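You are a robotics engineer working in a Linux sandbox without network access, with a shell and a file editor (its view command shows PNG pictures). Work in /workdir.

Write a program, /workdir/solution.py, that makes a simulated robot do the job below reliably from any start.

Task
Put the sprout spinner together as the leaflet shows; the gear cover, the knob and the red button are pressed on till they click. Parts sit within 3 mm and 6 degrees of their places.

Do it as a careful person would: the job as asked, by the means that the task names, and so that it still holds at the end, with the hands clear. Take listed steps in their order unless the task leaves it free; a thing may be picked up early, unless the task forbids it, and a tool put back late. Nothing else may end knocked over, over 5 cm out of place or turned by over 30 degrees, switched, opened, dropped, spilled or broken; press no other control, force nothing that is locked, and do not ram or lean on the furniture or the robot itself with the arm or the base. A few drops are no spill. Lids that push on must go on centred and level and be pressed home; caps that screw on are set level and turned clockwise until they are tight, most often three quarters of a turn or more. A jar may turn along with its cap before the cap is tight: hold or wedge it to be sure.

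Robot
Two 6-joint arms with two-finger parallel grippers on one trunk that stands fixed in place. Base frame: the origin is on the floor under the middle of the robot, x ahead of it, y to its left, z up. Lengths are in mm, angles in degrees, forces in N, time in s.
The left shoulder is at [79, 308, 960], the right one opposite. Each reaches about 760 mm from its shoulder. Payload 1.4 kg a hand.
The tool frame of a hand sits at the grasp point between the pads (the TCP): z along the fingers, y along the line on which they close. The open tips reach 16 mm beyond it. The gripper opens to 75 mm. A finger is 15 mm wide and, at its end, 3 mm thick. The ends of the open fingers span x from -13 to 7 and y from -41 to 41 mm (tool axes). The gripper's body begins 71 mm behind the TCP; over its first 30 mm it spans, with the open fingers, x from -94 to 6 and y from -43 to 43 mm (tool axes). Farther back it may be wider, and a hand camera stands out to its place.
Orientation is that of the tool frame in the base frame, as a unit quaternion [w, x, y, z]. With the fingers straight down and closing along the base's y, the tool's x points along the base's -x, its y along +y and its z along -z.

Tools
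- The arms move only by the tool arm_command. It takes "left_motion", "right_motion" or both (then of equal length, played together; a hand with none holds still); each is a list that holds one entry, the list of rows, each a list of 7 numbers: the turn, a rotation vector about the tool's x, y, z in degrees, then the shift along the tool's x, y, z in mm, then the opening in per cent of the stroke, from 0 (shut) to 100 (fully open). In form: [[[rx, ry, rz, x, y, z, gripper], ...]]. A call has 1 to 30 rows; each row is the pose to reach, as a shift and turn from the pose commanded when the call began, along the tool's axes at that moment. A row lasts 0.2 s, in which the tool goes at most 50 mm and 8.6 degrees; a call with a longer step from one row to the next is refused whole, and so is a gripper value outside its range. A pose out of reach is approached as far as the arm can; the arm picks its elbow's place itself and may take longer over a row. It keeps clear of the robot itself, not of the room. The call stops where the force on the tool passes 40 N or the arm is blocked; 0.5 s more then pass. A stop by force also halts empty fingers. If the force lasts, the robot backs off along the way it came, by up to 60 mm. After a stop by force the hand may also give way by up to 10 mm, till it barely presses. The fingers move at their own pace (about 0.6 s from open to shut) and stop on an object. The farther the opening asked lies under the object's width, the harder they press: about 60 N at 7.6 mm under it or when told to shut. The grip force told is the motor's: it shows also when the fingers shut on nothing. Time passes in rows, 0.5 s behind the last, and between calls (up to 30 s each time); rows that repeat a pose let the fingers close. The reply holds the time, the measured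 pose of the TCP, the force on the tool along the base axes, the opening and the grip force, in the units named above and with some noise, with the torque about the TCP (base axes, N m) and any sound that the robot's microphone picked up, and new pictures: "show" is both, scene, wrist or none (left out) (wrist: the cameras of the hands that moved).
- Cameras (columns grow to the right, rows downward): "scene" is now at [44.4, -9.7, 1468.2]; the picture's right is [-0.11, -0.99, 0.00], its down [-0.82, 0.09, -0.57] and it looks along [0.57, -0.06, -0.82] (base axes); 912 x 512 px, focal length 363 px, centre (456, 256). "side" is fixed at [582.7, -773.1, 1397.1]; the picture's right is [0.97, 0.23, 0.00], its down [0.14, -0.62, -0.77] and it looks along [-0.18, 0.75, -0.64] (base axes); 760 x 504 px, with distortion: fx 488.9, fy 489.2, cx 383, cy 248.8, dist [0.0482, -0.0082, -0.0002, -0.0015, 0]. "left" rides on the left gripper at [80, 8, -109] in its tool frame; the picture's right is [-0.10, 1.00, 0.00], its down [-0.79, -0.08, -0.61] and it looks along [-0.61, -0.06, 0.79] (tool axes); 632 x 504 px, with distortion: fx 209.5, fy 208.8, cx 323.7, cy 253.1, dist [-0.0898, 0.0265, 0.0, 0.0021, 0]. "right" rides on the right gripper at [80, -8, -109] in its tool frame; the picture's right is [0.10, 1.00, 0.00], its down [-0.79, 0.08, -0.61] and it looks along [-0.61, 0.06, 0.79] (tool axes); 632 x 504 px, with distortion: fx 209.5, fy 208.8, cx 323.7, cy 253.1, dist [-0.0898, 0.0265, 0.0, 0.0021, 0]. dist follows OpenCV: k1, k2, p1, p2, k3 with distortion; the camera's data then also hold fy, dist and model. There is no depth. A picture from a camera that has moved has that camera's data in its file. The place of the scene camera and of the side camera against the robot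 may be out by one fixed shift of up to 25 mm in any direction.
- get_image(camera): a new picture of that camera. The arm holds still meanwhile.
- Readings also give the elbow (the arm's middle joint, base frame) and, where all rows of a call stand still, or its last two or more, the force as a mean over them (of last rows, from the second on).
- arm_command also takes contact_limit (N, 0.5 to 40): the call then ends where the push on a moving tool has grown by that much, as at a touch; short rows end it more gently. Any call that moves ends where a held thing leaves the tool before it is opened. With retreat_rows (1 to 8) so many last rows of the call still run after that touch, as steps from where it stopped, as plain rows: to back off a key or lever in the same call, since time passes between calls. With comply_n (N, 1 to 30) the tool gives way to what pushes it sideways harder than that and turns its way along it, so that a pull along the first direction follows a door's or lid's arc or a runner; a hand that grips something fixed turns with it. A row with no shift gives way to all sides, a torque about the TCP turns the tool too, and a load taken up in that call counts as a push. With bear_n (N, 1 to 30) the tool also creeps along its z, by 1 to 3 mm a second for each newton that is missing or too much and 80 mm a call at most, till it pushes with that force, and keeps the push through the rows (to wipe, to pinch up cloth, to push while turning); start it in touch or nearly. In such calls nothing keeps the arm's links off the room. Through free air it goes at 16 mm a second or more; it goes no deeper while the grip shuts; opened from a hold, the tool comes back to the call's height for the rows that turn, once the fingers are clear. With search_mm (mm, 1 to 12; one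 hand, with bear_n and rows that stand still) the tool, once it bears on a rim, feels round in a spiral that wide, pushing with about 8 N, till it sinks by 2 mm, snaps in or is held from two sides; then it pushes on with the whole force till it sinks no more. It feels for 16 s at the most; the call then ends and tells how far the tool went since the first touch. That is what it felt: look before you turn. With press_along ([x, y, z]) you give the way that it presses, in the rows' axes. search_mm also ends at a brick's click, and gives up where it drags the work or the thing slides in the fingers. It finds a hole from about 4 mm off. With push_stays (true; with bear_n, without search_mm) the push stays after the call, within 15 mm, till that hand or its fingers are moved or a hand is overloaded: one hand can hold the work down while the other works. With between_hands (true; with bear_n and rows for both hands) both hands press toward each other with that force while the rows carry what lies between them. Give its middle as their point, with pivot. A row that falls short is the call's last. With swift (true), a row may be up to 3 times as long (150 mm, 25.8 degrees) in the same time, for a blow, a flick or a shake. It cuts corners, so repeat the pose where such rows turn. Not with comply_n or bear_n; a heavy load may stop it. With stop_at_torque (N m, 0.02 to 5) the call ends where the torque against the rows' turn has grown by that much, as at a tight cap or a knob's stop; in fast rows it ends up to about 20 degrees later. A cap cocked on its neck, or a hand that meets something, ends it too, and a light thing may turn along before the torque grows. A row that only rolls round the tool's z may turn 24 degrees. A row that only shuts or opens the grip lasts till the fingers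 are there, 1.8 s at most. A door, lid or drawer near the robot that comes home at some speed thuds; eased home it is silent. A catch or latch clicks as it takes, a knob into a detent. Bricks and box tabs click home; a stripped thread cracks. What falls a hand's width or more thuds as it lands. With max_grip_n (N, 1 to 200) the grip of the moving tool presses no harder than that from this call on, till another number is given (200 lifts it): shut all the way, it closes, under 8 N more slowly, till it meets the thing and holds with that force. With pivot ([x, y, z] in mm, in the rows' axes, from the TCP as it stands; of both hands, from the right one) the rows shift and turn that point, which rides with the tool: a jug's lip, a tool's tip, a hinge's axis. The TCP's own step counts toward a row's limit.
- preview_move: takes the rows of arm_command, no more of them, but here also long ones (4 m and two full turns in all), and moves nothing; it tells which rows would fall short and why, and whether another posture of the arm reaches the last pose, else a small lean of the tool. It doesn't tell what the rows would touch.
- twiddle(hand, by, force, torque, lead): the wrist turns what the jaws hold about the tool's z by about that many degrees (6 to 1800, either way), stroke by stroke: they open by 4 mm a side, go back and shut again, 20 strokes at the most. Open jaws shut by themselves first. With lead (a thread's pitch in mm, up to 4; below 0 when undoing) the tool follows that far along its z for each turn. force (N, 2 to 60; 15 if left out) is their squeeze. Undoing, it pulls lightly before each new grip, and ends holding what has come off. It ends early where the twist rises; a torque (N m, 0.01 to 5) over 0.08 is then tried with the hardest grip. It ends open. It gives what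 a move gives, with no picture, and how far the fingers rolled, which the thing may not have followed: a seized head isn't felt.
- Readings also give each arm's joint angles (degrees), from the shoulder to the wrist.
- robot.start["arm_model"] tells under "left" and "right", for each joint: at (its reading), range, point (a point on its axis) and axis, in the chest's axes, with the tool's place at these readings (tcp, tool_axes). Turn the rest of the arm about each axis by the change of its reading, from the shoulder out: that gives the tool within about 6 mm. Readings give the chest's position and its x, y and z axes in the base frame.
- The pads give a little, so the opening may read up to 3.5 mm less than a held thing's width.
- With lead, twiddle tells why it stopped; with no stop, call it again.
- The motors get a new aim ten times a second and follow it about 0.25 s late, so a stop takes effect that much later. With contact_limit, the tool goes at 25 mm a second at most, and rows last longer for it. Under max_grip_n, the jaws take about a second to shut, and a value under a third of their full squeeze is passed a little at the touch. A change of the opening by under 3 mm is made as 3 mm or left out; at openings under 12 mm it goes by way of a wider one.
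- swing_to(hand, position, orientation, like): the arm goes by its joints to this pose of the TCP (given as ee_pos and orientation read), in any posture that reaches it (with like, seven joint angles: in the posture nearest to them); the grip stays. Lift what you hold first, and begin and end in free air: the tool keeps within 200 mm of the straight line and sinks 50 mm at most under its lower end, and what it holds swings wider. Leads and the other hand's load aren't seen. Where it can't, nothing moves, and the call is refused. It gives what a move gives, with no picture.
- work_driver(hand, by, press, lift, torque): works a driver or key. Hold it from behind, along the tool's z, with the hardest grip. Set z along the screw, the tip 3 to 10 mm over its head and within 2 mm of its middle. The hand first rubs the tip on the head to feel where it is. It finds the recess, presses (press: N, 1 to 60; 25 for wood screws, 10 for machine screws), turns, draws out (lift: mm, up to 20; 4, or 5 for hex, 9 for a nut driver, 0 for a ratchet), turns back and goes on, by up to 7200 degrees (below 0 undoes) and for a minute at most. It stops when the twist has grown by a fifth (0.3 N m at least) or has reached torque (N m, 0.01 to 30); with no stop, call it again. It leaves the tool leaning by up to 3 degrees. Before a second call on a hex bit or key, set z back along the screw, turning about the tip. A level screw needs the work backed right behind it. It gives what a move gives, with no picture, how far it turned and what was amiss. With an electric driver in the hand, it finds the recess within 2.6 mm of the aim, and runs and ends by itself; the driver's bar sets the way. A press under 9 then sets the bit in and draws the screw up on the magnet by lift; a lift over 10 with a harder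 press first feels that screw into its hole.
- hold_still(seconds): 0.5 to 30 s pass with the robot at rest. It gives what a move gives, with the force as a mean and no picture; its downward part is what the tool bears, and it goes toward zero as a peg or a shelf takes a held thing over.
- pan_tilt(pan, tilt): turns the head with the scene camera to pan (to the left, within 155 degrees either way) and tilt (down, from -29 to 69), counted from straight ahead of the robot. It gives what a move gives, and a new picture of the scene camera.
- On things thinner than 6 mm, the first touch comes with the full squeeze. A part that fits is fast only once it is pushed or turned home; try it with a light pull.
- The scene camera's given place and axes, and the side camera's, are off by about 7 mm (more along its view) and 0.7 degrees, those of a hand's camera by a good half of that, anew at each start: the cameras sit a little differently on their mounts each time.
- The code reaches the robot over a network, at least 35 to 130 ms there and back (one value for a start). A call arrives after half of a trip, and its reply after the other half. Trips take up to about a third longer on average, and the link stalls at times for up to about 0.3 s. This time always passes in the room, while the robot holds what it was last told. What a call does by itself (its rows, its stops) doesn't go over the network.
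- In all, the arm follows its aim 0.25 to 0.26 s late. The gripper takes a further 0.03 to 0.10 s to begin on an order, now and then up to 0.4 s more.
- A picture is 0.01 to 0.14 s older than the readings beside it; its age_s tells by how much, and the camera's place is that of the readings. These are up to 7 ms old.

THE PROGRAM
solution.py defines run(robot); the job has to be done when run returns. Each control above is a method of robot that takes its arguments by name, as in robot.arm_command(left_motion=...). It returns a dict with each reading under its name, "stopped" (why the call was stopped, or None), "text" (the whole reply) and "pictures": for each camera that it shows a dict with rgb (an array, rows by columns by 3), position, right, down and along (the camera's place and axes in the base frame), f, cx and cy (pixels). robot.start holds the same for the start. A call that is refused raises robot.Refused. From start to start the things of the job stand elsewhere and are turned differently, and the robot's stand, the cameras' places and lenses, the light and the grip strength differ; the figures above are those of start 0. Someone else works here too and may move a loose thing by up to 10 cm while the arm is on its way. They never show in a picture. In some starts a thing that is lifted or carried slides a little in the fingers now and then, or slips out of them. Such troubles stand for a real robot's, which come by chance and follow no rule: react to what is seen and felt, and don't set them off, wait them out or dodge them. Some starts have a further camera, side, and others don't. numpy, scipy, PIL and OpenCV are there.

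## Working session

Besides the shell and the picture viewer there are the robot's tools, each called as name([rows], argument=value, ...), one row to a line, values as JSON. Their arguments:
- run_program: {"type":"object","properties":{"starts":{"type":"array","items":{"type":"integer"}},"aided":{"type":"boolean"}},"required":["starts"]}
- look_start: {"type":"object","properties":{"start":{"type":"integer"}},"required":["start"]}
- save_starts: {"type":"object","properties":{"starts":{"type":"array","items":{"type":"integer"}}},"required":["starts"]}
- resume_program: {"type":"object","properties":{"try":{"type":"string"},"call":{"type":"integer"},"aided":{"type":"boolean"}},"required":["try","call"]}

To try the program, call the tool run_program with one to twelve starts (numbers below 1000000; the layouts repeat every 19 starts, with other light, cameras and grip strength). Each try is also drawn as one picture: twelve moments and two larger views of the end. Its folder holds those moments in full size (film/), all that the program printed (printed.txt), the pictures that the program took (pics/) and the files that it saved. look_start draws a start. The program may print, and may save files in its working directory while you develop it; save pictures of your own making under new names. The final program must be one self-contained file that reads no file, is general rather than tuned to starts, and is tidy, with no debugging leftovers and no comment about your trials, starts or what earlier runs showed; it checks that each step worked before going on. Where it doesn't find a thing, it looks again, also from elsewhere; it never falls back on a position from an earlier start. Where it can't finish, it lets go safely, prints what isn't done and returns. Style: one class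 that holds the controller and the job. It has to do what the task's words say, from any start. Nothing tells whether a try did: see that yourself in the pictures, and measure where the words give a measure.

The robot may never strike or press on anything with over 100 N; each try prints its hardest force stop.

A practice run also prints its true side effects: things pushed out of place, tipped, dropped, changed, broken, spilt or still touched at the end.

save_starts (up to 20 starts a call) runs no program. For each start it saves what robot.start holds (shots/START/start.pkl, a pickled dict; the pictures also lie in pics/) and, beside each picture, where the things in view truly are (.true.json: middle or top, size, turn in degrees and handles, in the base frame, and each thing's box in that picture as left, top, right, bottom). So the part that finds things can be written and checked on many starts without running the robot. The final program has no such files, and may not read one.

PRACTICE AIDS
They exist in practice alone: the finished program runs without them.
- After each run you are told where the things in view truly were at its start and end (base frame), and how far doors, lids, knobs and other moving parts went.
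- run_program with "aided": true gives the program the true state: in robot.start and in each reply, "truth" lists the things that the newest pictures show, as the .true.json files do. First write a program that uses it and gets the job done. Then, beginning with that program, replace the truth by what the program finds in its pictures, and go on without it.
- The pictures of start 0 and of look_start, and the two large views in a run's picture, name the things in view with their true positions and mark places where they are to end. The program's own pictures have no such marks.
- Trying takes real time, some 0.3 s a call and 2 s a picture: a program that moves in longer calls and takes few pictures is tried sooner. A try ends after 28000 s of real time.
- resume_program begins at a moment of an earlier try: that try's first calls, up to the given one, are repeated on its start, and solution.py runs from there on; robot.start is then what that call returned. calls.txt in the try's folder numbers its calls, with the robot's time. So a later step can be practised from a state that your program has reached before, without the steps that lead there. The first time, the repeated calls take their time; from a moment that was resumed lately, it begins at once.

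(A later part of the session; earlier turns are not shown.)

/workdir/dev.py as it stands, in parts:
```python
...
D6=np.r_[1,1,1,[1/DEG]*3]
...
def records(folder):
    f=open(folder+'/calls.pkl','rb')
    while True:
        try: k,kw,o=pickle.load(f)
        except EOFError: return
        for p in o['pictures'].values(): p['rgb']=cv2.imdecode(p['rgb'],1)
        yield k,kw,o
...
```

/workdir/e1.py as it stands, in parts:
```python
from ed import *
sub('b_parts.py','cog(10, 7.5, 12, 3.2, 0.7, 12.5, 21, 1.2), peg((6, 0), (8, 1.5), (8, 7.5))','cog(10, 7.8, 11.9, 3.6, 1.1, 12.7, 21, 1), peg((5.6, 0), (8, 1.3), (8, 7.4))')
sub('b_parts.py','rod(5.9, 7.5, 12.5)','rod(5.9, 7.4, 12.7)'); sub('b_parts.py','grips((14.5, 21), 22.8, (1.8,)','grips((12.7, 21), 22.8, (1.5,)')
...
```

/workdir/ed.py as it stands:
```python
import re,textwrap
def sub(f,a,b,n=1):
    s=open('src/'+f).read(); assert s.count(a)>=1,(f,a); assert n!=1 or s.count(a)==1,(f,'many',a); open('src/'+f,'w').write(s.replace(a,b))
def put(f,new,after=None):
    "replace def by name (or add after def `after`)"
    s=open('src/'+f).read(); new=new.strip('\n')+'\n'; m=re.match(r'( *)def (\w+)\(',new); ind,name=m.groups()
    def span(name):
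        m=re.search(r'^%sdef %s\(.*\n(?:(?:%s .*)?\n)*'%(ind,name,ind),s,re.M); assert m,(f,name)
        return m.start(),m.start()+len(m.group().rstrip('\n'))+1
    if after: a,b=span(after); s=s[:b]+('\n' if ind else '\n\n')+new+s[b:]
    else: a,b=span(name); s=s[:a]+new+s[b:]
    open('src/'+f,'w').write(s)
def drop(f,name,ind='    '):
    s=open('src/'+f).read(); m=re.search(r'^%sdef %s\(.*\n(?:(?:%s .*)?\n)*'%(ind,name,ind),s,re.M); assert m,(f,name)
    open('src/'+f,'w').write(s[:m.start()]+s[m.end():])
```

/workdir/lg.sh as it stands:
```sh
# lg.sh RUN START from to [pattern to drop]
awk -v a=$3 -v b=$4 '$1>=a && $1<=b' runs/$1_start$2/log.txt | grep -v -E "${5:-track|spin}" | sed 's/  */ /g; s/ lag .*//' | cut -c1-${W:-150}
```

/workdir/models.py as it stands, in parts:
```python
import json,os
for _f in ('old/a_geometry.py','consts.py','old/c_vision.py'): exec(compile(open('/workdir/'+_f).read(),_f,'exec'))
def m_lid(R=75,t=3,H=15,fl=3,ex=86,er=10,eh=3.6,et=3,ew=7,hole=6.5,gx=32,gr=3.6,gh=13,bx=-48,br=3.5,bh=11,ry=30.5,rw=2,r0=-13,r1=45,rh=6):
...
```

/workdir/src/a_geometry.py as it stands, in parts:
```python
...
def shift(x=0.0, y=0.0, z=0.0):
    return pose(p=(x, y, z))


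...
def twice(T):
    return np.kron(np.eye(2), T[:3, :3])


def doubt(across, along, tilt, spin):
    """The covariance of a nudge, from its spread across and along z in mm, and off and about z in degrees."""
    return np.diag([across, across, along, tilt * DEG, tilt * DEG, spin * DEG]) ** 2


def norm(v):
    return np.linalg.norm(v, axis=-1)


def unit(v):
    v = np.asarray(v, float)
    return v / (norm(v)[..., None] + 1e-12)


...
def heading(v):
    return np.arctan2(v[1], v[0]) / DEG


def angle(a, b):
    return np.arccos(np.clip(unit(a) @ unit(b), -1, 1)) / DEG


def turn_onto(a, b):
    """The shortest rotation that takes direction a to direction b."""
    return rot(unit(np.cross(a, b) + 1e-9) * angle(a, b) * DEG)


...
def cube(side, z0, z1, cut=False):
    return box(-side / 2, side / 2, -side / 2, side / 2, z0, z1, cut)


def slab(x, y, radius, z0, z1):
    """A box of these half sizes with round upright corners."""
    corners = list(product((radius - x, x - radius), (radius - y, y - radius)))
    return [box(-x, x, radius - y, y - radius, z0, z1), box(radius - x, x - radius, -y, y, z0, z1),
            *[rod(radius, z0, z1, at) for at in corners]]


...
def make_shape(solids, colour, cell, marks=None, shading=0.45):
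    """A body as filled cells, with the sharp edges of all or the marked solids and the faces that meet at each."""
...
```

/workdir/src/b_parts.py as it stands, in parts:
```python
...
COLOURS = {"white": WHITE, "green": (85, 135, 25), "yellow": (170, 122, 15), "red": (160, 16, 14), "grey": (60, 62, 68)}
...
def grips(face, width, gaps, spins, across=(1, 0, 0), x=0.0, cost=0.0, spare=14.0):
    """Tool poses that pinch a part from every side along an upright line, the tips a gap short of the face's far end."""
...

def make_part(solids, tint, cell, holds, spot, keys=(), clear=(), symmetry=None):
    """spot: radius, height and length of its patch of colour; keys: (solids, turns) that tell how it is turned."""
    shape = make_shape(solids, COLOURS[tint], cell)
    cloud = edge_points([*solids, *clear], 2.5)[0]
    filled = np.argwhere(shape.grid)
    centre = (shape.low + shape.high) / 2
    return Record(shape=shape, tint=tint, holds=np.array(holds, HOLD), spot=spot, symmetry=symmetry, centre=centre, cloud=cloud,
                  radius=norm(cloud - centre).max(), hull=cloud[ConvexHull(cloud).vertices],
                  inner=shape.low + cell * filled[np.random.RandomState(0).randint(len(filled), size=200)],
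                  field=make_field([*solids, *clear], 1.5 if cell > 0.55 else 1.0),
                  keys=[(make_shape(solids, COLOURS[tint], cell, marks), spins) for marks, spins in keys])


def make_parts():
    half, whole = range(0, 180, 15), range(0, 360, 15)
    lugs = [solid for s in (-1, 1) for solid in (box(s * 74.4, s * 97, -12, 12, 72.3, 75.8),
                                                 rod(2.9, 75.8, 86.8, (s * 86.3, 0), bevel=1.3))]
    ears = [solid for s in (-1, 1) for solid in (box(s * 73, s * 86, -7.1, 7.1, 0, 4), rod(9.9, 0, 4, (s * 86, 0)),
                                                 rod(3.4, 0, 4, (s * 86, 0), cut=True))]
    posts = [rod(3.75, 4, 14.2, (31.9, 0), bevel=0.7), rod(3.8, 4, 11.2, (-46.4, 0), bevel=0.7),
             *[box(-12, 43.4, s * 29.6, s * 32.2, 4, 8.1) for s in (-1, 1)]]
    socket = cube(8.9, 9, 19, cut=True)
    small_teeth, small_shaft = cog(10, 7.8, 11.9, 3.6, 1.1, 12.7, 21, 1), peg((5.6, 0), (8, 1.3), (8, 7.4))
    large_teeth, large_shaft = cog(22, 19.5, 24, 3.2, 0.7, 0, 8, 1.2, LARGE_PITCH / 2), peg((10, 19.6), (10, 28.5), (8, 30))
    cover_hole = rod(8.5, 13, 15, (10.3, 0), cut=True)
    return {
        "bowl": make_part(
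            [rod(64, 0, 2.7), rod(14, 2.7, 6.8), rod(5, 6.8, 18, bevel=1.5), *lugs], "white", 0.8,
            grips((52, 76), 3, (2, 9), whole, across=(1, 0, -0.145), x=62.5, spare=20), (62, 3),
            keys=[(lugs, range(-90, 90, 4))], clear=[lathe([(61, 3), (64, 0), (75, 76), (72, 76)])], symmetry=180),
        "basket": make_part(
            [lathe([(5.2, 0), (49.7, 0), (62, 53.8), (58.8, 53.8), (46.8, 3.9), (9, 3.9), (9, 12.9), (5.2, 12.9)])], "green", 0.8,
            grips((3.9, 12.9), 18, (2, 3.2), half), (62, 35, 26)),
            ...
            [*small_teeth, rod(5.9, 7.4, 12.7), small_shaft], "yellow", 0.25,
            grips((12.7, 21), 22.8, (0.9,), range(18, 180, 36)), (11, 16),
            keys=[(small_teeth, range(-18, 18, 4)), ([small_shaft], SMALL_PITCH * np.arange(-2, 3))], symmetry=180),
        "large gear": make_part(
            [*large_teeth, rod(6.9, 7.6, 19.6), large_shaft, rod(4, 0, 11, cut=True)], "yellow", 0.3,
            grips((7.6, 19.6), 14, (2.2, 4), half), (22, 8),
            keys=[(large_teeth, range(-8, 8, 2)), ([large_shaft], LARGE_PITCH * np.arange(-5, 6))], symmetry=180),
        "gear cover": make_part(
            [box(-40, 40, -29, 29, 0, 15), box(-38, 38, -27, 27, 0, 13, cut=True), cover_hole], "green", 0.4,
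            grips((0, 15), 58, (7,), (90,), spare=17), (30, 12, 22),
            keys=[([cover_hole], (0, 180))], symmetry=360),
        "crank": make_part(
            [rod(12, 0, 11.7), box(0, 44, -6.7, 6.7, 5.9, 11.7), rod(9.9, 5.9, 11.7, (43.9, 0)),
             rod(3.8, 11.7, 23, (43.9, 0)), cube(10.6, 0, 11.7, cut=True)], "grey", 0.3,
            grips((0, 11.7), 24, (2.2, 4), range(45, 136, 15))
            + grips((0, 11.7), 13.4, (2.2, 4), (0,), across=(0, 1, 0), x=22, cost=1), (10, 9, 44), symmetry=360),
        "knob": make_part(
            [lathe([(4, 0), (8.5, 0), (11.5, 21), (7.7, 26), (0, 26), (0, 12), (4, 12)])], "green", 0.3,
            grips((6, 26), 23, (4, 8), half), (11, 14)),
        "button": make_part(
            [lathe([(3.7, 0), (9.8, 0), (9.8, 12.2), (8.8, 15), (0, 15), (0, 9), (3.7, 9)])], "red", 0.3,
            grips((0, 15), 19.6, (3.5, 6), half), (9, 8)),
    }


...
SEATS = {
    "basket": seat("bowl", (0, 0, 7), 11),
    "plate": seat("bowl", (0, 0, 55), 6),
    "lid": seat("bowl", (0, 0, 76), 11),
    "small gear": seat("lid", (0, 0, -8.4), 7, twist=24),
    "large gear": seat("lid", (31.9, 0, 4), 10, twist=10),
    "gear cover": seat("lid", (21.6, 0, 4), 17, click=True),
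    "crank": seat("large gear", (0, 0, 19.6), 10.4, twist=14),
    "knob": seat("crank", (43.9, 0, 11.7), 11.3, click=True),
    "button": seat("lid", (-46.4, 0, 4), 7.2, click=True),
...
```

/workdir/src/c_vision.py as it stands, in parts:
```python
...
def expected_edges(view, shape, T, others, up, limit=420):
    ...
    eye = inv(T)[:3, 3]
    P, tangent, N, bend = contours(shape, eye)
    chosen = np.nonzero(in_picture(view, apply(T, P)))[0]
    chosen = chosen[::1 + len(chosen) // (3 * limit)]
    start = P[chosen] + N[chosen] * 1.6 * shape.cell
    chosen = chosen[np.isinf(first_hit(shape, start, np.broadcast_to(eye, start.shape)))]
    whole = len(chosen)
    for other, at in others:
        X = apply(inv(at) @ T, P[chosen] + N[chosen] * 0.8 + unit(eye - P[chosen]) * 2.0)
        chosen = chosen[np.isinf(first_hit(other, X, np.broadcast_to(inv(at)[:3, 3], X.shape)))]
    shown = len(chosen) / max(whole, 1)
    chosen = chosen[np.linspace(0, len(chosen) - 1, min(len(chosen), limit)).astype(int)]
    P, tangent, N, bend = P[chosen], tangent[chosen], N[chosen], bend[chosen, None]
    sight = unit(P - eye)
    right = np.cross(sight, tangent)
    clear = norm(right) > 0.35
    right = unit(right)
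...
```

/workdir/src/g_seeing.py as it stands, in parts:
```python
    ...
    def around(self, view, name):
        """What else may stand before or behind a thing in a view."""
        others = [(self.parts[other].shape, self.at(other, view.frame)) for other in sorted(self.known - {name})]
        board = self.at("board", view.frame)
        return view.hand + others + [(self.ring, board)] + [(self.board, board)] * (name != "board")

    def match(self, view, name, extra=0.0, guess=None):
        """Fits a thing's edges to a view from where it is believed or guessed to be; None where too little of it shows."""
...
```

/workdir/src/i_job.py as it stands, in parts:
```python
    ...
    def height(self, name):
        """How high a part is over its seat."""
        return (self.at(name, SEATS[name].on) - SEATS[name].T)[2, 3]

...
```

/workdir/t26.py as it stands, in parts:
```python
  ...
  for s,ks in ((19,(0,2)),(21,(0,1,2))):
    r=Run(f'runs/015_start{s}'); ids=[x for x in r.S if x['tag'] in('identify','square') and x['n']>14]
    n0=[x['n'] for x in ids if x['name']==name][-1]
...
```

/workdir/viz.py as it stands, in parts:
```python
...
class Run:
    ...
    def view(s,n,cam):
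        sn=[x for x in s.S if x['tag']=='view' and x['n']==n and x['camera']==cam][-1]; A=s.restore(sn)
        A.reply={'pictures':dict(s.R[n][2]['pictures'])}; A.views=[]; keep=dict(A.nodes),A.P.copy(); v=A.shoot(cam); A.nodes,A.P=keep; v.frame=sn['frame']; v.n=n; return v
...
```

View /workdir/v/a.png

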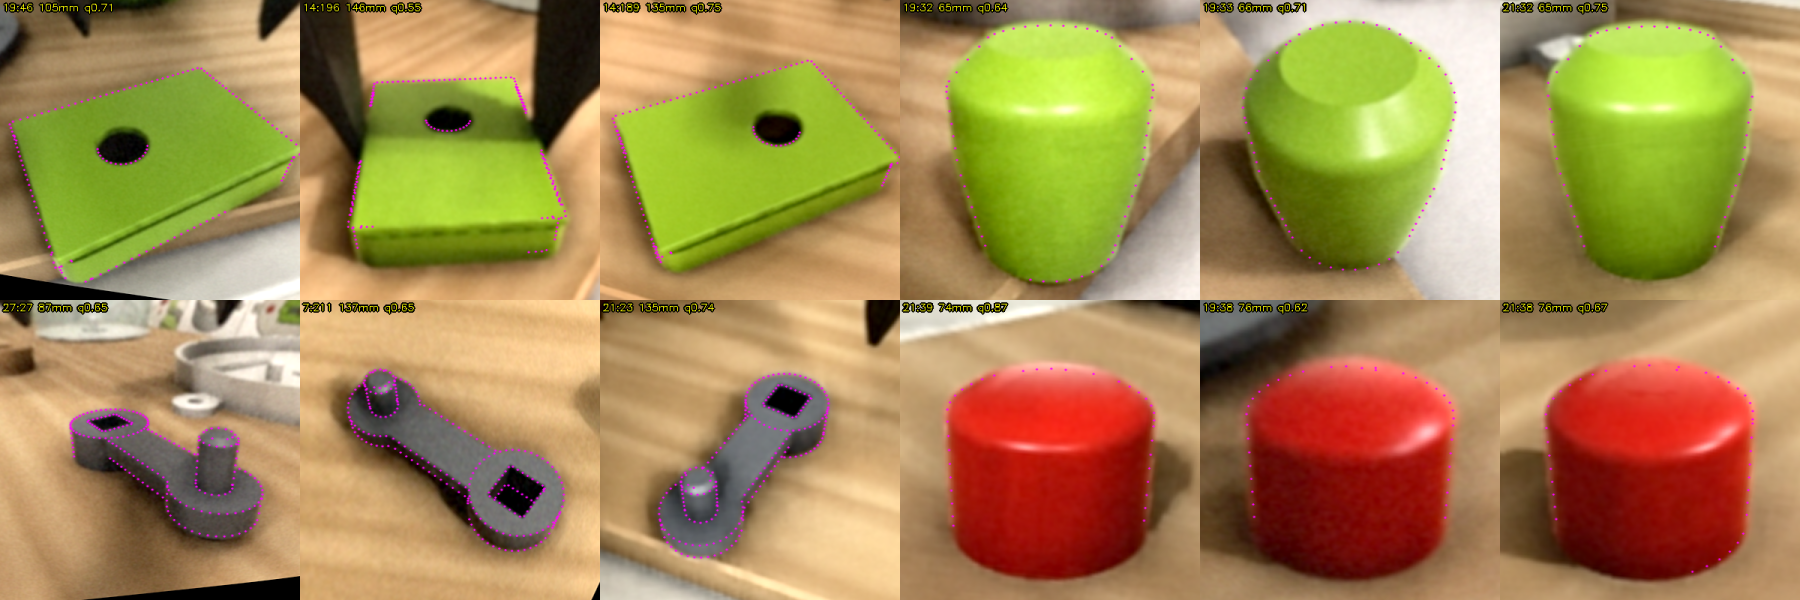

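```bash
cd /workdir && awk '$1>=252 && $1<=283' runs/015_start5/log.txt | grep -v -E "board|spin|basket|plate|bowl|small|lid" | sed 's/  */ /g' | cut -c1-170; python - <<'E'
from viz import *
R=list(records('runs/015_start5'))
for n in (262,265,268,275): print(n,R[n][2]['right_joint angles'])
print(R[0][2]['arm_model']['right']['range'])
E
W=170 bash lg.sh 015 10 160 175 'spin|settle|board|bowl|cover|large|basket|plate|track . lid'
```

```text
252 IDENT crank True (405.0 -347.0 758.1 y-152.6 t0.1) trials ['0.91/0.73 t0', '0.91/0.73 t0', '0.31/0.57 t175', '0.26/0.45 t54'] 0.3s
252 PLAN crank right cost 12.6 pitch 10/10 yaw 72/-84 w 24.0 to (421.1 -48.7 858.5 y50.8 t0.2) 0.1s
252 PLAN crank right cost 10.2 pitch 10/10 yaw 12/30 w 24.0 to (410.9 -333.7 758.1 y-135.0 t0.0) 0.1s
252 TAKE crank
253 track right crank OK q0.75 c0.98 s0 d[ 0.2 0.3 -0.7 -0.1 -0. 0.1] | q0.75 c0.98 s1 d[ 0.2 0.3 -0.7 -0.4 0. 0.2]
255 settle 2 miss 0.32 dz 0.8 lag [-0.12 0.3 0.46 -0.43 -0.27 -0.29]
256 track right crank OK q0.72 c0.98 s12 d[-0.4 -0.7 -1.4 -0.6 0.3 0.1]
257 descend left -1.7
258 grip 0 w 22.6 f 58.0
258 track right crank OK q0.09 c0.83 s1 d[-0.1 -0.2 0.5 0.1 -0.7 1.2] | q0.66 c0.98 s36 d[ 0.6 -1.5 -2.8 -1.1 4.5 -7.2]
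258 load crank [ 3.72 0.16 -2.36 1.08 -1.17 -8.03] w 22.6 
259 track right crank OK q0.80 c0.96 s0 d[ 0.1 -0. -0.4 -0.3 0. -0. ] | q0.81 c0.97 s0 d[ 0.1 -0. -0.3 -0.5 0. 0. ]
259 load crank [ 3.84 0.2 -2.49 1.05 -1.43 -8.03] w 22.6 
259 INSERT crank
261 track right gear cover OK q0.46 c0.95 s3 d[ 1.1 -0.3 0.3 -0.2 -0.1 0.3]
261 track right large gear NO -
261 track right crank OK q0.59 c0.88 s1 d[-0.1 0.1 -0.8 0.3 0.2 -0.4] | q0.59 c0.88 s3 d[-0.3 0.2 -1.3 0.8 0.3 -0.4]
261 load crank [ 3.96 0.12 -2.75 1.08 -1.27 -8.23] w 22.6 (2.3 4.8 23.0 y-86.1 t0.6) sd [0.4 0.4 0.9 0.7 0.6 0.5]
267 settle 6 miss 2.99 dz -0.3 lag [-0.14 0.17 -0.06 0.04 -0.37 0.14]
268 track right gear cover OK q0.32 c0.95 s5 d[ 0.5 -0.4 2.9 0.3 -0. -0.2]
268 track right large gear NO -
268 track right crank OK q0.56 c0.91 s1 d[-0.1 -0.1 -0.2 0.2 0.3 -0.1] | q0.54 c0.90 s7 d[ 0.1 -0.5 0.1 1.5 0.9 -0.1]
268 load crank [ 4.02 0.1 -2.74 1. -1.1 -8.34] w 22.6 (2.4 2.2 14.2 y-86.0 t1.0) sd [0.4 0.4 0.8 0.6 0.6 0.5]
274 settle 6 miss 3.26 dz -1.3 lag [-0.22 0.02 0.19 -0.18 -0.6 0.03]
275 track right gear cover OK q0.40 c0.97 s3 d[ 0.4 -0.4 2.5 0.3 -0.2 0.2]
275 track right large gear NO -
275 track right crank OK q0.54 c0.88 s0 d[-0.1 -0. -0.3 0.2 0.2 -0.2] | q0.52 c0.88 s7 d[ 0.2 -0.4 0.1 1.4 1. -0.2]
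275 load crank [ 4.08 0.08 -2.78 0.95 -1. -8.43] w 22.6 (3.5 1.8 13.0 y-85.9 t1.0) sd [0.4 0.3 0.7 0.5 0.5 0.4]
281 settle 6 miss 3.13 dz 0.2 lag [-0.19 0.29 0.1 -0.11 -0.41 -0.06]
282 track right gear cover OK q0.54 c1.00 s7 d[ 0.5 0.3 1.8 -0.3 -0.4 0.6]
282 track right large gear NO -
282 track right crank OK q0.55 c0.89 s0 d[-0. -0.1 -0.1 0. 0.2 -0.1] | q0.54 c0.90 s6 d[ 0.3 -0.4 0.5 0.8 0.9 -0.1]
282 load crank [ 4.09 0.08 -2.77 0.91 -0.96 -8.49] w 22.6 (3.0 1.6 14.5 y-86.1 t0.7) sd [0.3 0.3 0.7 0.5 0.5 0.4]
262 [25.3, 29.5, 0.0, 91.0, 50.4, 78.6, 116.5]
265 [25.0, 29.4, 0.0, 91.1, 50.4, 78.3, 116.5]
165 track right lid OK q0.61 c1.00 s6 d[-0. -0.1 -1.5 -0. -0.2 0.2]
165 track right small gear OK q0.25 c0.97 s0 d[ 0. -0.1 0.8 0.2 -0.4 -0. ] | q0.15 c0.86 s186 d[ 2.6 -1.7 0.5 -1.8 -3. -5.5]
165 load small gear [-2.73 1.36 -0.29 -4.56 -1.33 -0.22] w 21.6 (0.8 0.7 12.1 y4.9 t0.2) sd [0.5 1.1 0.8 0.9 0.8 0.8]
166 glide -9.1 went -5.9 over 3.2 F [0. 0.6 1.3] (-0.0 2.9 6.3 y4.9 t0.4)
167 glide -5.0 went -4.8 over 3.4 F [ 0.6 -0.2 0.2] (-0.4 3.7 1.5 y4.9 t0.4)
168 glide -5.0 went -1.8 over 6.6 F [0.4 2.2 2.3] (-0.7 4.0 -0.3 y5.0 t0.5)
169 glide -3.0 went -0.2 over 9.4 F [0.7 0. 2.9] (-1.0 4.6 -0.5 y5.0 t0.8)
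170 track right lid OK q0.60 c1.00 s4 d[-0.7 -0.1 -1.1 0. -0.1 0.1]
170 track right small gear OK q0.24 c0.94 s0 d[-0. -0.1 0.2 -0.1 -0. 0.1] | q0.24 c0.80 s183 d[ 0.4 -3.9 -0.5 -6.4 0.8 1.2]
170 load small gear [-2.74 1.35 -0.25 -4.56 -1.41 -0.18] w 21.6 (-1.8 4.6 -0.4 y5.1 t0.9) sd [0.5 1.1 0.8 1.1 1. 1. ]
171 glide 6.4 went 0.4 over 3.4 F [-1.5 -1.4 0.3] (-1.7 3.8 -0.0 y5.2 t0.6)
172 grip 30.6 w 30.6 f 0.0
173 glide 30.0 went 20.2 over -6.3 F [0.6 1.7 0.6] 
174 track right lid OK q0.58 c1.00 s5 d[ 0.7 0.2 -0.6 0.1 0.1 0.1]
174 track right small gear OK q0.36 c0.97 s3 d[ 0.3 -1.7 1.8 -0.1 -0.4 -0.5] | q0.42 c0.98 s31 d[ 0.2 -2.5 3.4 -4.4 -1.3 -0.7]
174 >>> the small gear does not sit right
174 >>> not done: the small gearTraceback (most recent call last):
  File "<stdin>", line 3, in <module>
KeyError: 'right_joint angles'
```

```bash
cd /workdir && W=170 bash lg.sh 015 10 140 163 'spin|board|bowl|cover|large|basket|plate|track [a-z]* lid' | grep -E "small|settle" | cut -c1-160; python pv.py 015 10 small_gear 151 152 153 154 158 165 170 174 m=2.2 size=360 with=lid
```

```text
141 IDENT small gear True (441.1 -101.4 757.2 y-16.2 t5.4) trials ['0.42/0.34 t3', '0.45/0.36 t5', '0.22/0.24 t135', '0.26/0.28 t71', '0.20/0.26 t154', '0.26/0.
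142 track right small gear OK q0.34 c0.99 s3 d[ 0.2 0.7 0.1 1.4 -0.5 1.2]
143 track right small gear OK q0.26 c1.00 s2 d[ 0.5 -1. 2.2 -0.1 -0.3 -0.8]
143 square small gear [ 0. 72. -72. -36.] [0.43 0.42 0.39 0.38] (440.8 -101.2 757.3 y-16.3 t4.4)
143 PLAN small gear right cost 1.2 pitch 29/30 yaw -268/23 w 22.8 to (486.6 3.0 826.1 y-85.1 t0.1) 0.1s
143 TAKE small gear
144 track right small gear OK q0.31 c0.99 s6 d[ 0.4 -2. 3.6 -1.8 -0.2 -0.4] | q0.30 c0.97 s28 d[ 1.1 -1.1 -2.9 -0.4 -1.1 0.4]
147 settle 3 miss 0.83 dz 0.8
148 track right small gear OK q0.32 c0.99 s3 d[ 0.8 -0.8 1.3 -0.3 -0.4 -0.1]
150 track right small gear OK q0.15 c0.98 s1 d[ 0.2 -0.6 0.5 -0.7 0.4 -0.4] | q0.21 c0.96 s10 d[-0.1 -1.1 -0.9 -0.2 0.2 -3.6]
150 load small gear [ 0.34 0.2 -0.71 -0.38 -0.6 -0.38] w 21.6 
151 track right small gear OK q0.18 c0.95 s0 d[ 0. 0.4 -0.7 -0. 0.2 -0.4] | q0.36 c0.98 s41 d[ 0.9 2.1 2.5 -1.3 3.6 2.9]
151 load small gear [-2.28 1.35 -0.97 -4.89 -1.45 -0.24] w 21.6 
151 INSERT small gear
152 track right small gear OK q0.34 c0.96 s0 d[ 0. -0.1 1. -0.1 0.2 -0. ] | q0.26 c0.95 s38 d[-0. 0.7 -1. -9.7 5.5 0.7]
152 load small gear [-2.55 1.39 -0.65 -5.02 -1.54 -0.34] w 21.6 (4.2 4.0 20.4 y5.3 t0.3) sd [0.6 1.3 1. 1.2 1. 1. ]
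158 settle 6 miss 1.30 dz 1.2
159 track right small gear OK q0.26 c0.97 s0 d[-0.1 -0.2 0.8 0.3 -0.5 -0.3] | q0.22 c0.95 s33 d[-0.2 -0.1 -1.5 -7.9 0.6 1.1]
159 load small gear [-2.65 1.35 -0.46 -4.69 -1.41 -0.32] w 21.6 (-1.7 -0.1 11.7 y5.0 t0.1) sd [0.6 1.2 0.9 1. 0.9 0.9]
```

View /workdir/v/a.png

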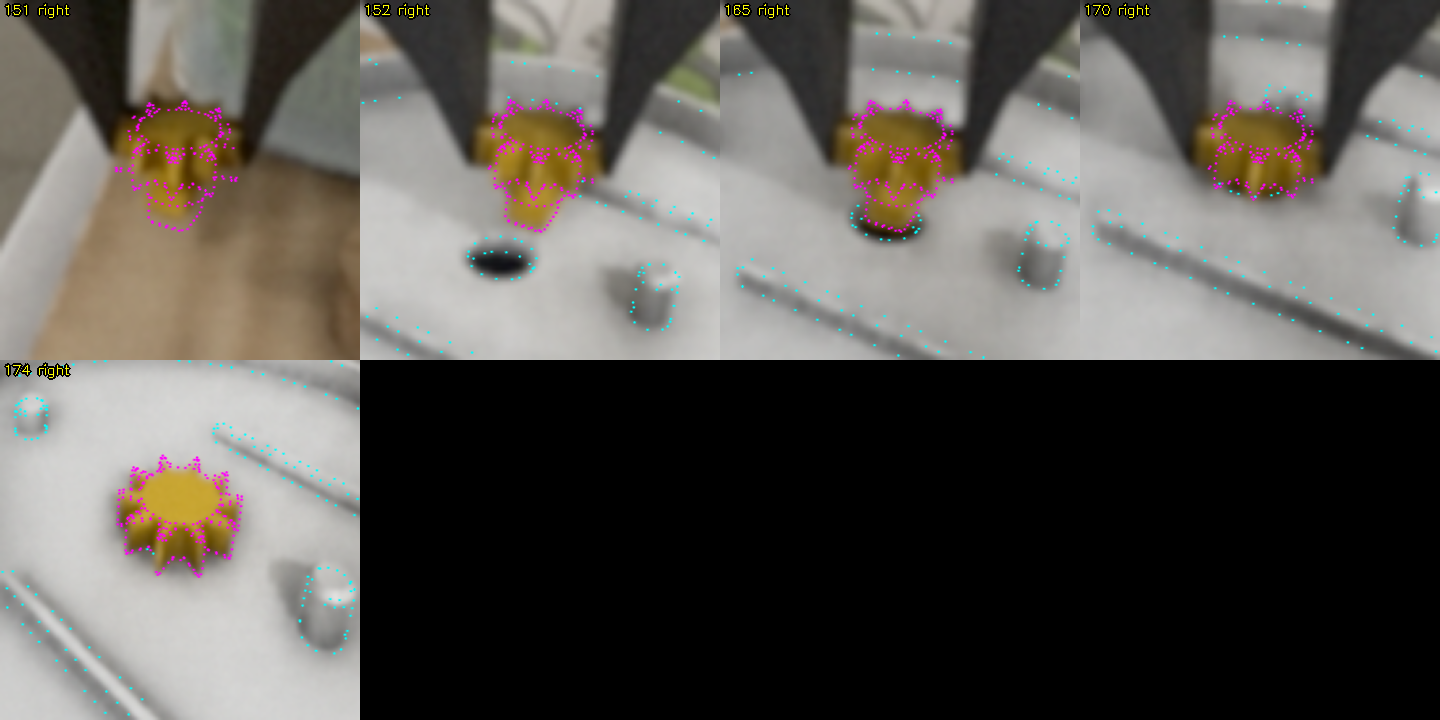

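```bash
cd /workdir && W=200 bash lg.sh 015 5 312 334 'track|spin|settle|load'; grep -h -E "feel|regain|!!" runs/015_start{7,10,14}/log.txt | cut -c1-200; W=140 bash lg.sh 015 4 8 21 'track|spin|settle|load|board|spot' 
```

```text
313 glide -8.2 went -5.6 over 2.6 F [4.7 1.7 2.3] (2.0 1.3 9.0 y-85.4 t1.1)
314 glide -5.0 went -0.5 over 7.2 F [0.5 0.5 3.2] (2.1 -0.3 8.6 y-85.5 t1.6)
315 twist 28 over 7.2 (2.1 -0.5 8.7 y-85.5 t1.7)
318 push 6 [-2.1 -0.3 7.2] False (3.0 -0.7 8.6 y-85.1 t1.9) sd [0.4 0.4 0.6 0.8 0.7 0.7]
320 glide 5.2 went 0.3 over 2.3 F [0.2 0.3 1. ] (2.5 -0.5 8.9 y-85.1 t2.0)
321 !! None ['the right tool went since the first touch: [0.1, 0.6, -0.4]']
321 feel 4 (3.1 -2.3 6.2 y-85.4 t6.8) sd [0.5 0.6 0.8 0.8 0.8 0.7] [-1.1, -2.25, 9.14] 17s
323 glide 20.7 went 1.5 over -12.0 F [-2. 0.2 2.9] (2.9 5.5 8.0 y-85.5 t4.0)
324 regain [-0.24 -1.23 0.44 -1.78 -1.56 0.24] [-0.09 0.25 -0.17 0.32 -0.01 -0.21]
 8 IDENT basket True (635.8 190.2 756.8 y0.8 t0.5) trials ['0.38/0.43 t4', '0.56/0.45 t3', '0.01/0.16 t34', '0.02/0.30 t138', '0.02/0.23 t13
 8 IDENT plate True (550.3 357.6 757.5 y-45.5 t0.1) trials ['0.94/0.75 t0', '0.94/0.75 t0', '0.36/0.47 t180', '0.00/0.14 t93', '0.00/0.22 t8
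 8 IDENT gear cover True (484.6 127.8 758.2 y-165.1 t0.1) trials ['0.59/0.51 t2', '0.52/0.57 t3', '0.50/0.53 t3', '0.26/0.35 t177', '0.31/0.
 12 IDENT lid True (614.5 -272.1 760.7 y-90.0 t0.0) trials ['0.92/0.74 t0', '0.92/0.73 t0'] 3.5s
 12 IDENT bowl True (585.6 -41.3 761.1 y-24.3 t0.0) trials ['0.67/0.56 t0', '0.67/0.56 t0'] 2.0s
 12 IDENT crank True (409.3 -434.1 759.8 y0.1 t5.5) trials ['0.36/0.30 t6'] 0.1s
 15 IDENT bowl True (586.2 -41.9 761.7 y-24.8 t0.2) trials ['0.63/0.51 t1', '0.64/0.51 t1'] 1.7s
 18 IDENT small gear True (475.4 -15.3 781.8 y115.1 t178.6) trials ['0.00/0.00 t0', '0.16/0.23 t121', '0.18/0.24 t61', '0.12/0.26 t46', '0.1
 20 square small gear [ 0. -72. 72. 36.] [0.26 0.24 0.23 0.19] (474.8 -14.7 782.0 y114.6 t179.5)
 20 PLAN small gear None
 20 >>> no way to take the small gear
```

```bash
cd /workdir && for s in 5 7 10 14; do echo "== $s"; awk '/INSERT/{p=1; printf "\n%s %s: ", $3,$4} /SEATED/{p=0; printf " => %s %s %s %s %s %s", $4,$5,$6,$7,$8,$9} p&&/settle/{printf "S%s/%s ", $3,$5} p&&/glide -/{i=index($0,"] ("); printf "%s ", substr($0,i+2)} p&&/twist|push|feel/{printf "%s ",$2}' runs/015_start$s/log.txt | sed 's/ y[-0-9.]* t[0-9.]*)/)/g' | cut -c1-260 | head -6; done
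```

```text
== 5

basket : S2/0.18 S6/0.27 (0.8 0.1 10.2) (0.2 1.0 8.7) (-0.7 0.9 1.5) (-0.6 1.0 0.4) (-0.8 1.2 0.3)  => True (-0.0 -0.3 0.0)
plate : S5/0.55 S6/0.76 S2/0.39 (0.7 0.7 4.6) (0.8 1.4 -0.4) (1.1 1.3 -0.7)  => True (0.3 0.8 0.2)
lid : S6/0.30 S4/0.45 (0.6 1.1 9.2) (0.7 1.2 4.5) (0.7 1.7 1.1) (0.4 1.6 -0.1)  => True (0.1 -0.3 0.0)
small gear: S1/0.20 (0.1 1.9 5.7) (0.5 2.2 2.5) (0.2 2.2 -1.3) (0.1 2.4 -1.5)  => gear True (0.6 1.0 -0.2 y179.2
large gear: S3/0.43 (0.3 0.5 7.8) (0.2 0.7 3.8) (0.6 0.5 -0.9) (0.4 0.7 -1.3)  => gear True (-0.4 -0.1 -0.3 y-129.7
== 7

basket : S4/0.48 (0.3 0.3 9.6) (0.1 0.7 9.1) push (-1.8 0.4 0.9) (-1.3 0.2 0.6)  => True (0.1 -0.3 0.1)
plate : S6/0.83 S5/0.50 S3/0.44 (1.0 -0.1 3.8) (1.7 0.7 0.7) (1.5 0.2 -0.7)  => True (0.8 0.1 0.2)
lid : S6/0.52 S2/0.39 S6/0.53 (-0.0 -0.3 9.4) (0.1 -1.0 4.9) (-0.5 -1.3 1.1) (-0.3 -1.1 0.8)  => True (-0.0 -0.2 0.2)
small gear: S2/0.14 S4/0.10 (0.3 -0.1 4.9) (0.5 0.4 2.1) (0.3 0.7 1.8) twist (-0.3 -0.1 -3.0)  => gear True (0.8 0.1 -0.0 y-96.1
large gear: S2/0.29 S3/0.39 (-0.0 0.0 8.1) (-0.6 1.1 5.6) (-0.1 0.3 0.1) (-0.1 0.5 -3.0) (-0.2 0.6 -3.2)  => gear True (-0.3 -0.2 -0.4 y-70.9
== 10

basket : S4/0.40 S2/0.09 (0.9 1.3 11.3) (0.4 0.2 8.6) (-0.4 -1.4 1.3) (1.0 -0.6 -0.2) (0.8 -0.5 -0.3)  => True (-0.3 -0.2 -0.0)
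plate : S4/0.17 (0.5 -0.1 4.6) (0.2 -0.0 0.1) (0.7 0.4 -0.2)  => True (0.6 0.4 0.1)
lid : S6/0.90 S2/0.14 (-1.5 1.2 11.5) (-2.4 2.5 10.0) push (-3.2 3.9 9.0) S2/0.22 (0.2 -0.2 9.6) (0.4 -0.3 7.7) (0.5 -0.4 6.4) push (1.2 -0.4 4.2)  => True (0.1 -0.0 0.2)
small gear: S6/1.30 S5/0.58 (-0.0 2.9 6.3) (-0.4 3.7 1.5) (-0.7 4.0 -0.3) (-1.0 4.6 -0.5)  => gear False (-1.1 2.6 -2.3 y4.4
== 14

basket : S5/0.47 S4/0.50 (0.1 0.0 9.3) (-1.4 -0.6 2.2) (-0.9 0.2 0.7) (-0.8 0.1 0.4)  => True (-0.3 -0.0 -0.2)
plate : S6/1.42 S3/0.23 (0.6 0.1 4.1) (0.6 0.4 -0.3) (0.7 0.4 -0.2)  => True (0.8 0.4 0.3)
lid : S6/0.04 S2/0.29 (0.6 -0.1 10.4) (1.6 0.2 4.5) (1.1 -0.1 1.1) (1.1 -0.0 1.1)  => True (0.0 -0.2 0.2)
small gear: S4/0.26 (0.2 0.4 6.4) (-0.0 1.0 3.4) (-0.3 1.3 -0.3) (-0.4 1.1 -2.0)  => gear True (0.3 0.5 -0.2 y-0.4
large gear: S6/0.55 S1/0.22 (0.3 -0.4 8.7) (0.2 -0.3 8.4) twist (-1.9 0.3 -0.6) (-1.3 0.7 -1.1)  => gear True (-0.3 0.2 -0.3 y-179.4
```

```bash
cd /workdir && python - <<'E'
from ed import *
f='b_parts.py'
sub(f,'def make_part(solids, tint, cell, holds, spot, keys=(), clear=(), symmetry=None):','def make_part(solids, tint, cell, holds, spot, keys=(), clear=(), symmetry=None, shading=0.45):')
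sub(f,'shape = make_shape(solids, COLOURS[tint], cell)','shape = make_shape(solids, COLOURS[tint], cell, shading=shading)')
sub(f,'rod(8.5, 13, 15, (10.3, 0), cut=True)','rod(8, 12, 15, (10, 0), cut=True)')
sub(f,'[box(-40, 40, -29, 29, 0, 15), box(-38, 38, -27, 27, 0, 13, cut=True), cover_hole]','[*slab(39.9, 28.9, 5.8, 0, 13.2), box(-39.9, 39.9, -28.8, 28.8, 13.2, 14.7), box(-36, 36, -25, 25, 0, 13, cut=True),\n             cover_hole]')
sub(f,'keys=[([cover_hole], (0, 180))], symmetry=360)','keys=[([cover_hole], (0, 180))], symmetry=360, shading=0.08)')
sub(f,'''[rod(12, 0, 11.7), box(0, 44, -6.7, 6.7, 5.9, 11.7), rod(9.9, 5.9, 11.7, (43.9, 0)),
             rod(3.8, 11.7, 23, (43.9, 0)), cube(10.6, 0, 11.7, cut=True)]''','''[rod(12, 0, 11.1), box(0, 44, -6.8, 6.8, 5.1, 11), rod(10, 5.1, 11, (44, 0)),
             rod(3.9, 11, 23, (44, 0), bevel=1.1), cube(10.6, 0, 11.1, cut=True)]''')
sub(f,'grips((0, 11.7), 24','grips((0, 11), 24'); sub(f,'grips((0, 11.7), 13.4','grips((0, 11), 13.6')
sub(f,'[(4, 0), (8.5, 0), (11.5, 21), (7.7, 26), (0, 26), (0, 12), (4, 12)]','[(4, 0), (8.5, 0), (11, 12.2), (11.5, 21.4), (7.2, 26), (0, 26), (0, 12), (4, 12)]')
sub(f,'grips((6, 26), 23, (4, 8), half), (11, 14))','grips((6, 26), 23, (4, 8), half), (11, 14), shading=0.08)')
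sub(f,'[(3.7, 0), (9.8, 0), (9.8, 12.2), (8.8, 15), (0, 15), (0, 9), (3.7, 9)]','[(4, 0), (10, 0), (10, 12.5), (6, 14.4), (0, 15), (0, 9), (4, 9)]')
sub(f,'grips((0, 15), 19.6, (3.5, 6), half), (9, 8))','grips((0, 15), 20, (2.5, 4.5), half), (9, 8), shading=0.08)')
sub(f,'(43.9, 0, 11.7), 11.3','(44, 0, 11), 12')
sub(f,'(21.6, 0, 4)','(22, 0, 4)'); sub(f,'(31.9, 0, 4)','(32, 0, 4)'); sub(f,'(31.9, 0), bevel','(32, 0), bevel')
sub('c_vision.py','P[chosen] + N[chosen] * 0.8 + unit(eye - P[chosen]) * 2.0','P[chosen] + N[chosen] * 0.4 + unit(eye - P[chosen]) * 3.0')
sub('g_seeing.py','[(self.board, board)] * (name != "board")','[(self.board, board @ shift(z=-1.5))] * (name != "board")')
E
cat > t27.py <<'E'
from viz import *
for s in sys.argv[1:]:
    r=Run(f'runs/015_start{s}')
    for i,sn in enumerate(r.S):
        if sn['tag']!='view' or sn['camera']=='scene': continue
        st=sn['state']; name=st['arms'][sn['camera']].held
        if name not in ('small gear','large gear','gear cover'): continue
        v=r.view(sn['n'],sn['camera']); A=r.A; tool=A.at(sn['camera'],v.frame); h=A.height(name) if SEATS[name].on in A.placed else 99
        if norm(A.at(name,'bowl')[:2,3])>60: h=99
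        out='%s:%d %-10s h%5.1f '%(s,sn['n'],name,h); W=A.at(v.frame)[:3,:3]
        if h<90:
            T=A.at('lid',v.frame); f=A.match(v,'lid',doubt(2,2,1,1))
            if f: out+='lid q%.2f d%s '%(f.quality,(W@gap(f.T,T)[:3]).round(1))
        T=A.at(name,v.frame); ax=twice(tool); f=A.match(v,name,ax@np.diag([2,.5,2,1*DEG,2*DEG,2*DEG])**2@ax.T)
        if f: out+='part q%.2f d%s tool%s'%(f.quality,(W@gap(f.T,T)[:3]).round(1),(ax.T@gap(f.T,T)*D6).round(1))
        print(re.sub(r'(?<=[\d.\[]) +',' ',out) if (re:=__import__('re')) else 0)
E
python t27.py 5 > a.out & python t27.py 7 > b.out; wait; cat a.out b.out
```

```text
5:24 gear cover h 99.0 part q0.70 d[ 0.8 -0.6 0.1] tool[-1. -0.1 0.2 -0.1 -0.4 -0.4]
5:25 gear cover h 99.0 part q0.68 d[-0.2 0.2 0.6] tool[ 0.1 0.1 -0.7 -0.1 0.3 0.1]
5:26 gear cover h 99.0 part q0.58 d[0.1 0.5 0.7] tool[ 0.3 -0. -0.8 0.2 0.2 -0.1]
5:168 small gear h 99.0 part q0.31 d[0.2 0.1 0.9] tool[-0.3 -0.2 -0.9 0.8 -0.2 -0.6]
5:169 small gear h 99.0 part q0.40 d[-0.3 0.7 -0. ] tool[-0.7 0.1 0.3 0.1 -0.5 -0.3]
5:171 small gear h 22.1 lid q0.67 d[-0.6 0.7 2.1] part q0.42 d[ 1.4 -0.3 -0.8] tool[-1.1 0.1 1.2 -0.1 -0.7 -0.5]
5:173 small gear h 11.1 lid q0.68 d[-0.4 -0.3 1.2] part q0.35 d[ 1. -0.2 -0.8] tool[-0.7 0.1 1.1 0.2 0.5 -0.1]
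5:178 small gear h -1.5 lid q0.69 d[-0.7 0.4 0.1] part q0.36 d[ 0.1 0. -0. ] tool[-0. 0.1 0.1 -0.1 -0.1 -0.1]
5:192 large gear h 99.0 part q0.41 d[-0.6 -0.3 0.1] tool[ 0.6 0.1 -0.2 -0.5 0.6 -0.2]
5:193 large gear h 99.0 part q0.43 d[ 0.3 0.4 -1. ] tool[-0.3 0.2 1.1 -1.2 -0.1 0.1]
5:194 large gear h 25.2 lid q0.51 d[ 0.4 -1.7 2.1] part q0.43 d[ 0.4 0.9 -0.8] tool[-0.8 -0.2 1. -0. -0.8 0.8]
5:198 large gear h 12.1 lid q0.50 d[ 1.6 -2.9 1.7] part q0.43 d[ 0.3 1. -0.7] tool[-0.9 0. 0.9 -0.1 -2. 0.2]
5:203 large gear h -1.3 lid q0.54 d[ 0.8 -2.4 0.7] part q0.46 d[ 0.2 0.6 -0.4] tool[-0.5 -0.1 0.5 0.6 -1.1 0.1]
5:218 gear cover h 99.0 part q0.34 d[ 0. -0.1 1.1] tool[-0.5 0.1 -1. -0.2 -0.9 0. ]
5:219 gear cover h 99.0 part q0.56 d[ 0. -0.2 0.4] tool[-0.3 0.1 -0.3 0.2 -0.1 -0.3]
5:220 gear cover h 29.4 lid q0.63 d[1.1 2.3 2. ] part q0.61 d[-0.2 0.1 0.5] tool[-0.1 -0.2 -0.5 -0.1 0.4 -0.1]
5:227 gear cover h 21.7 lid q0.65 d[-0.1 0.6 1.4] part q0.64 d[ 0.2 -0.4 0. ] tool[-0.4 0.2 0.1 -0.6 0.1 -0.4]
5:232 gear cover h  5.3 lid q0.64 d[0.2 0.8 0.5] part q0.56 d[ 0.1 -0.1 0.3] tool[-0.2 0.1 -0.2 -0. 0.2 0.1]
5:237 gear cover h -2.9 lid q0.64 d[-0.1 1.1 0.2] part q0.43 d[-0.6 -1.2 0.8] tool[-1.4 -0.6 -0.3 0.2 -0.3 1.5]
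7:24 gear cover h 99.0 part q0.58 d[-1.3 -0.1 -0.1] tool[ 1.3 0.2 -0.2 0.2 0.1 0.8]
7:25 gear cover h 99.0 part q0.59 d[-0.6 0.1 0.2] tool[ 0.5 0.2 -0.2 0.3 -0.3 -0.2]
7:26 gear cover h 99.0 part q0.65 d[-0. 0.5 -0.3] tool[ 0.5 0. 0.2 -0.4 -1.5 -0.5]
7:178 small gear h 99.0 part q0.43 d[ 0. -0.2 0.9] tool[ 0. -0. -0.9 0.1 0.1 2.8]
7:179 small gear h 99.0 part q0.47 d[-0.8 -0.2 2.6] tool[ 1. -0.3 -2.5 0.5 -1. 0.4]
7:181 small gear h 24.0 lid q0.60 d[1.3 0.7 2.6] part q0.31 d[-0.2 0.2 -0.1] tool[-0.3 -0.1 0.1 0.3 -0.1 0.3]
7:184 small gear h 11.2 lid q0.58 d[ 1.4 -2.1 1.5] part q0.33 d[ 0.1 0.4 -0. ] tool[-0.2 -0.4 -0. 1.2 -0.9 0.4]
7:189 small gear h 10.5 lid q0.57 d[ 0.9 -0.1 2. ] part q0.35 d[ 0. 0.2 -0.4] tool[-0.2 -0.2 0.3 0.6 0.3 0.3]
7:195 small gear h -3.0 lid q0.58 d[0.8 0.1 0.5] part q0.35 d[-0.2 0.3 -0.1] tool[-0.3 -0.1 -0. 0.3 -1.2 0. ]
7:210 large gear h 99.0 part q0.39 d[ 0.5 1.2 -0.4] tool[-1.1 0.2 0.6 0.3 -0.4 -0.2]
7:211 large gear h 99.0 part q0.29 d[ 0.1 0.4 -1.9] tool[-0.1 0.1 1.9 0.3 -3.2 1. ]
7:212 large gear h 25.1 lid q0.72 d[-1.1 1. 1.6] part q0.40 d[0.4 0.1 0.7] tool[-0.5 0.2 -0.6 -0.3 -0.7 -0.6]
7:215 large gear h 13.7 lid q0.73 d[-0.1 -1.4 1. ] part q0.37 d[ 0.5 -0.1 -0.1] tool[-0.5 0. 0.2 -0.3 -0.5 -0.3]
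7:219 large gear h 12.1 lid q0.73 d[-0.2 -1. 0.8] part q0.39 d[0.3 0. 0.5] tool[-0.4 0.1 -0.5 -0.1 -1.5 -0.5]
7:225 large gear h -3.2 lid q0.72 d[-0.9 0.1 0.1] part q0.43 d[-0.4 0.1 0.9] tool[ 0.2 0.1 -1. 0.1 0.3 0.1]
7:241 gear cover h 99.0 part q0.48 d[-0.1 -0.5 0.1] tool[-0.5 -0.1 0.1 -0.3 -1.5 -0.5]
7:242 gear cover h 99.0 part q0.61 d[0.1 1.9 0.8] tool[ 1.5 0.1 -1.4 0.1 -0.6 0. ]
7:243 gear cover h 30.2 lid q0.66 d[0.4 0.7 1.8] part q0.60 d[0.2 2.2 1.6] tool[ 1.6 0.2 -2.2 0.4 0.6 -0.3]
7:246 gear cover h 20.8 lid q0.66 d[-0.1 0.9 0.9] part q0.61 d[0.1 2.2 1.9] tool[ 1.5 0.1 -2.5 0.3 0.7 0. ]
7:252 gear cover h  3.3 lid q0.67 d[ 0.3 0.9 -0.2] part q0.52 d[0.1 1.1 1.3] tool[ 0.6 0.1 -1.5 0.3 0.9 0.3]
```

```bash
cd /workdir && cat > t28.py <<'E'
from viz import *
import re
for s in sys.argv[2:]:
    r=Run(f'runs/{sys.argv[1]}_start{s}'); V=[x for x in r.S if x['tag']=='view' and x['camera']!='scene']
    for sn,nx in zip(V,V[1:]):
        st=sn['state']; name=st['arms'][sn['camera']].held
        if name not in SEATS or nx['state']['arms'][sn['camera']].held: continue
        v=r.view(sn['n'],sn['camera']); A=r.A; on=SEATS[name].on
        if norm(A.at(name,'bowl')[:2,3])>60 or A.height(name)>2: continue
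        ref='lid' if 'lid' in A.placed else 'bowl'; tool=A.at(sn['camera'],v.frame); ax=twice(tool)
        S=A.at(on,v.frame)@SEATS[name].T; T=A.at(name,v.frame); L=A.at(ref,v.frame); sight=turn_onto(UP,T[:3,3]).T
        f=A.match(v,ref,doubt(2,3,1,1)); g=A.match(v,name,ax@np.diag([3,1,3,1*DEG,2*DEG,2*DEG])**2@ax.T)
        if not f or not g: continue
        S2=f.T@inv(L)@S; W=A.at(sn['camera'])
        print(re.sub(r'(?<=[\d.\[]) +',' ','%2s:%d %-10s yaw%4.0f p%2.0f belief%s ref%s part%s direct%s'%(s,sn['n'],name,heading(W[:3,1])-90,angle(W[:3,2],-UP),*[(sight@d).round(1) for d in ((T-S)[:3,3],(S2-S)[:3,3],(g.T-T)[:3,3],(g.T-S2)[:3,3])])))
E
python t28.py 015 5 10 > a.out & python t28.py 015 7 14 > b.out; wait; cat a.out b.out; grep -h mount runs/015_start{5,7,10,14}/log.txt | awk 'NR%2==0'
```

```text
 5:78 basket     yaw-135 p21 belief[ 0.1 -0.7 -1.3] ref[ 0. 0.4 -0.8] part[-0. 0.5 -0.1] direct[ 0.1 -0.7 -0.5]
 5:115 plate      yaw  30 p20 belief[-1.5 -0.1 1. ] ref[-0.4 -0.4 0.9] part[-0. 0.1 0.1] direct[-1.2 0.4 0.2]
 5:151 lid        yaw-269 p30 belief[-1.3 -0.4 -1. ] ref[ 0.8 0.8 -1.2] part[ 0.5 1.1 -1.2] direct[-1.7 -0.2 -1. ]
 5:178 small gear yaw -18 p20 belief[0.5 0.4 2.8] ref[ 0.2 -0.4 -0.7] part[0.1 0. 0.2] direct[0.3 0.9 3.6]
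 5:203 large gear yaw  76 p10 belief[-0.7 -1. 0.9] ref[-1. -1.3 -2. ] part[-0.2 0.3 0.6] direct[0.2 0.6 3.5]
 5:237 gear cover yaw -89 p20 belief[-0.3 -1. 3.4] ref[-0.1 -0.5 -1. ] part[-0.6 1.5 0.6] direct[-0.8 1. 5. ]
10:59 basket     yaw  30 p30 belief[-0.5 -0.6 -0.6] ref[-0. -0. 0.4] part[ 0.1 0.2 -0.4] direct[-0.4 -0.4 -1.3]
10:86 plate      yaw  76 p20 belief[-0.6 -0.6 0.1] ref[-0.2 0.7 -0.3] part[-0.1 0.2 0.1] direct[-0.4 -1. 0.5]
10:170 small gear yaw  20 p30 belief[-1.1 2. 4.1] ref[-0.7 -0.5 -1.1] part[ 0.3 -5. -0.3] direct[-0.2 -2.5 4.9]
 7:79 basket     yaw-120 p19 belief[-0.6 -0.3 -1.3] ref[-0.1 -0.2 0.2] part[-0. -0. -0.4] direct[-0.5 -0.1 -1.8]
 7:116 plate      yaw  30 p21 belief[-1.4 -0.7 0.1] ref[-0.6 -0.2 1.2] part[ 0. -0. -0.3] direct[-0.8 -0.5 -1.4]
 7:164 lid        yaw -43 p10 belief[ 0.2 -0.2 -1.3] ref[ 0.2 0.4 -0.8] part[ 0.1 0.2 -0.3] direct[ 0.1 -0.4 -0.8]
 7:195 small gear yaw-218 p14 belief[-0.5 -0.7 2.9] ref[-0.5 -0.4 -0.7] part[-0.1 0.3 0.1] direct[-0.1 0. 3.7]
 7:225 large gear yaw -11 p11 belief[ 0.3 -1.6 2.9] ref[-0. -0.7 -0.7] part[ 0.1 0.6 -1.2] direct[ 0.4 -0.3 2.4]
14:58 basket     yaw -76 p10 belief[ 0.2 -0.3 -0.8] ref[-0.2 -0.3 -0.1] part[-0.3 -0.5 -0.5] direct[ 0.2 -0.5 -1.2]
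14:90 plate      yaw -59 p10 belief[0. 0.5 0.7] ref[-0.6 0.9 -1.7] part[-0.1 0.2 0.4] direct[ 0.5 -0.2 2.8]
14:122 lid        yaw-251 p20 belief[-0.3 0.1 -1.5] ref[-0.2 -0.1 -1.3] part[ 0.1 -0. -0.3] direct[ 0. 0.1 -0.5]
14:149 small gear yaw  54 p20 belief[-0.7 -0.9 2.1] ref[-0.7 -0.8 -1.5] part[-0.1 -0.2 -0.7] direct[-0.1 -0.2 3. ]
14:181 large gear yaw-268 p16 belief[-0.8 0.1 1.7] ref[-0.5 -1.2 -1.9] part[ 0.1 -0.4 0.1] direct[-0.2 1. 3.7]
  2 mount left 0.98 [  83.47    9.11 -111.46]
  4 mount right 0.99 [  84.7    -8.66 -116.15]
  2 mount left 0.98 [  85.97    6.75 -117.28]
  4 mount right 0.98 [  74.65   -8.54 -104.13]
  2 mount left 0.97 [  78.62    7.2  -113.79]
  4 mount right 0.97 [  81.5   -11.19 -115.28]
  2 mount left 0.96 [  79.23    7.74 -108.04]
  4 mount right 0.98 [  78.73   -8.24 -112.32]
```

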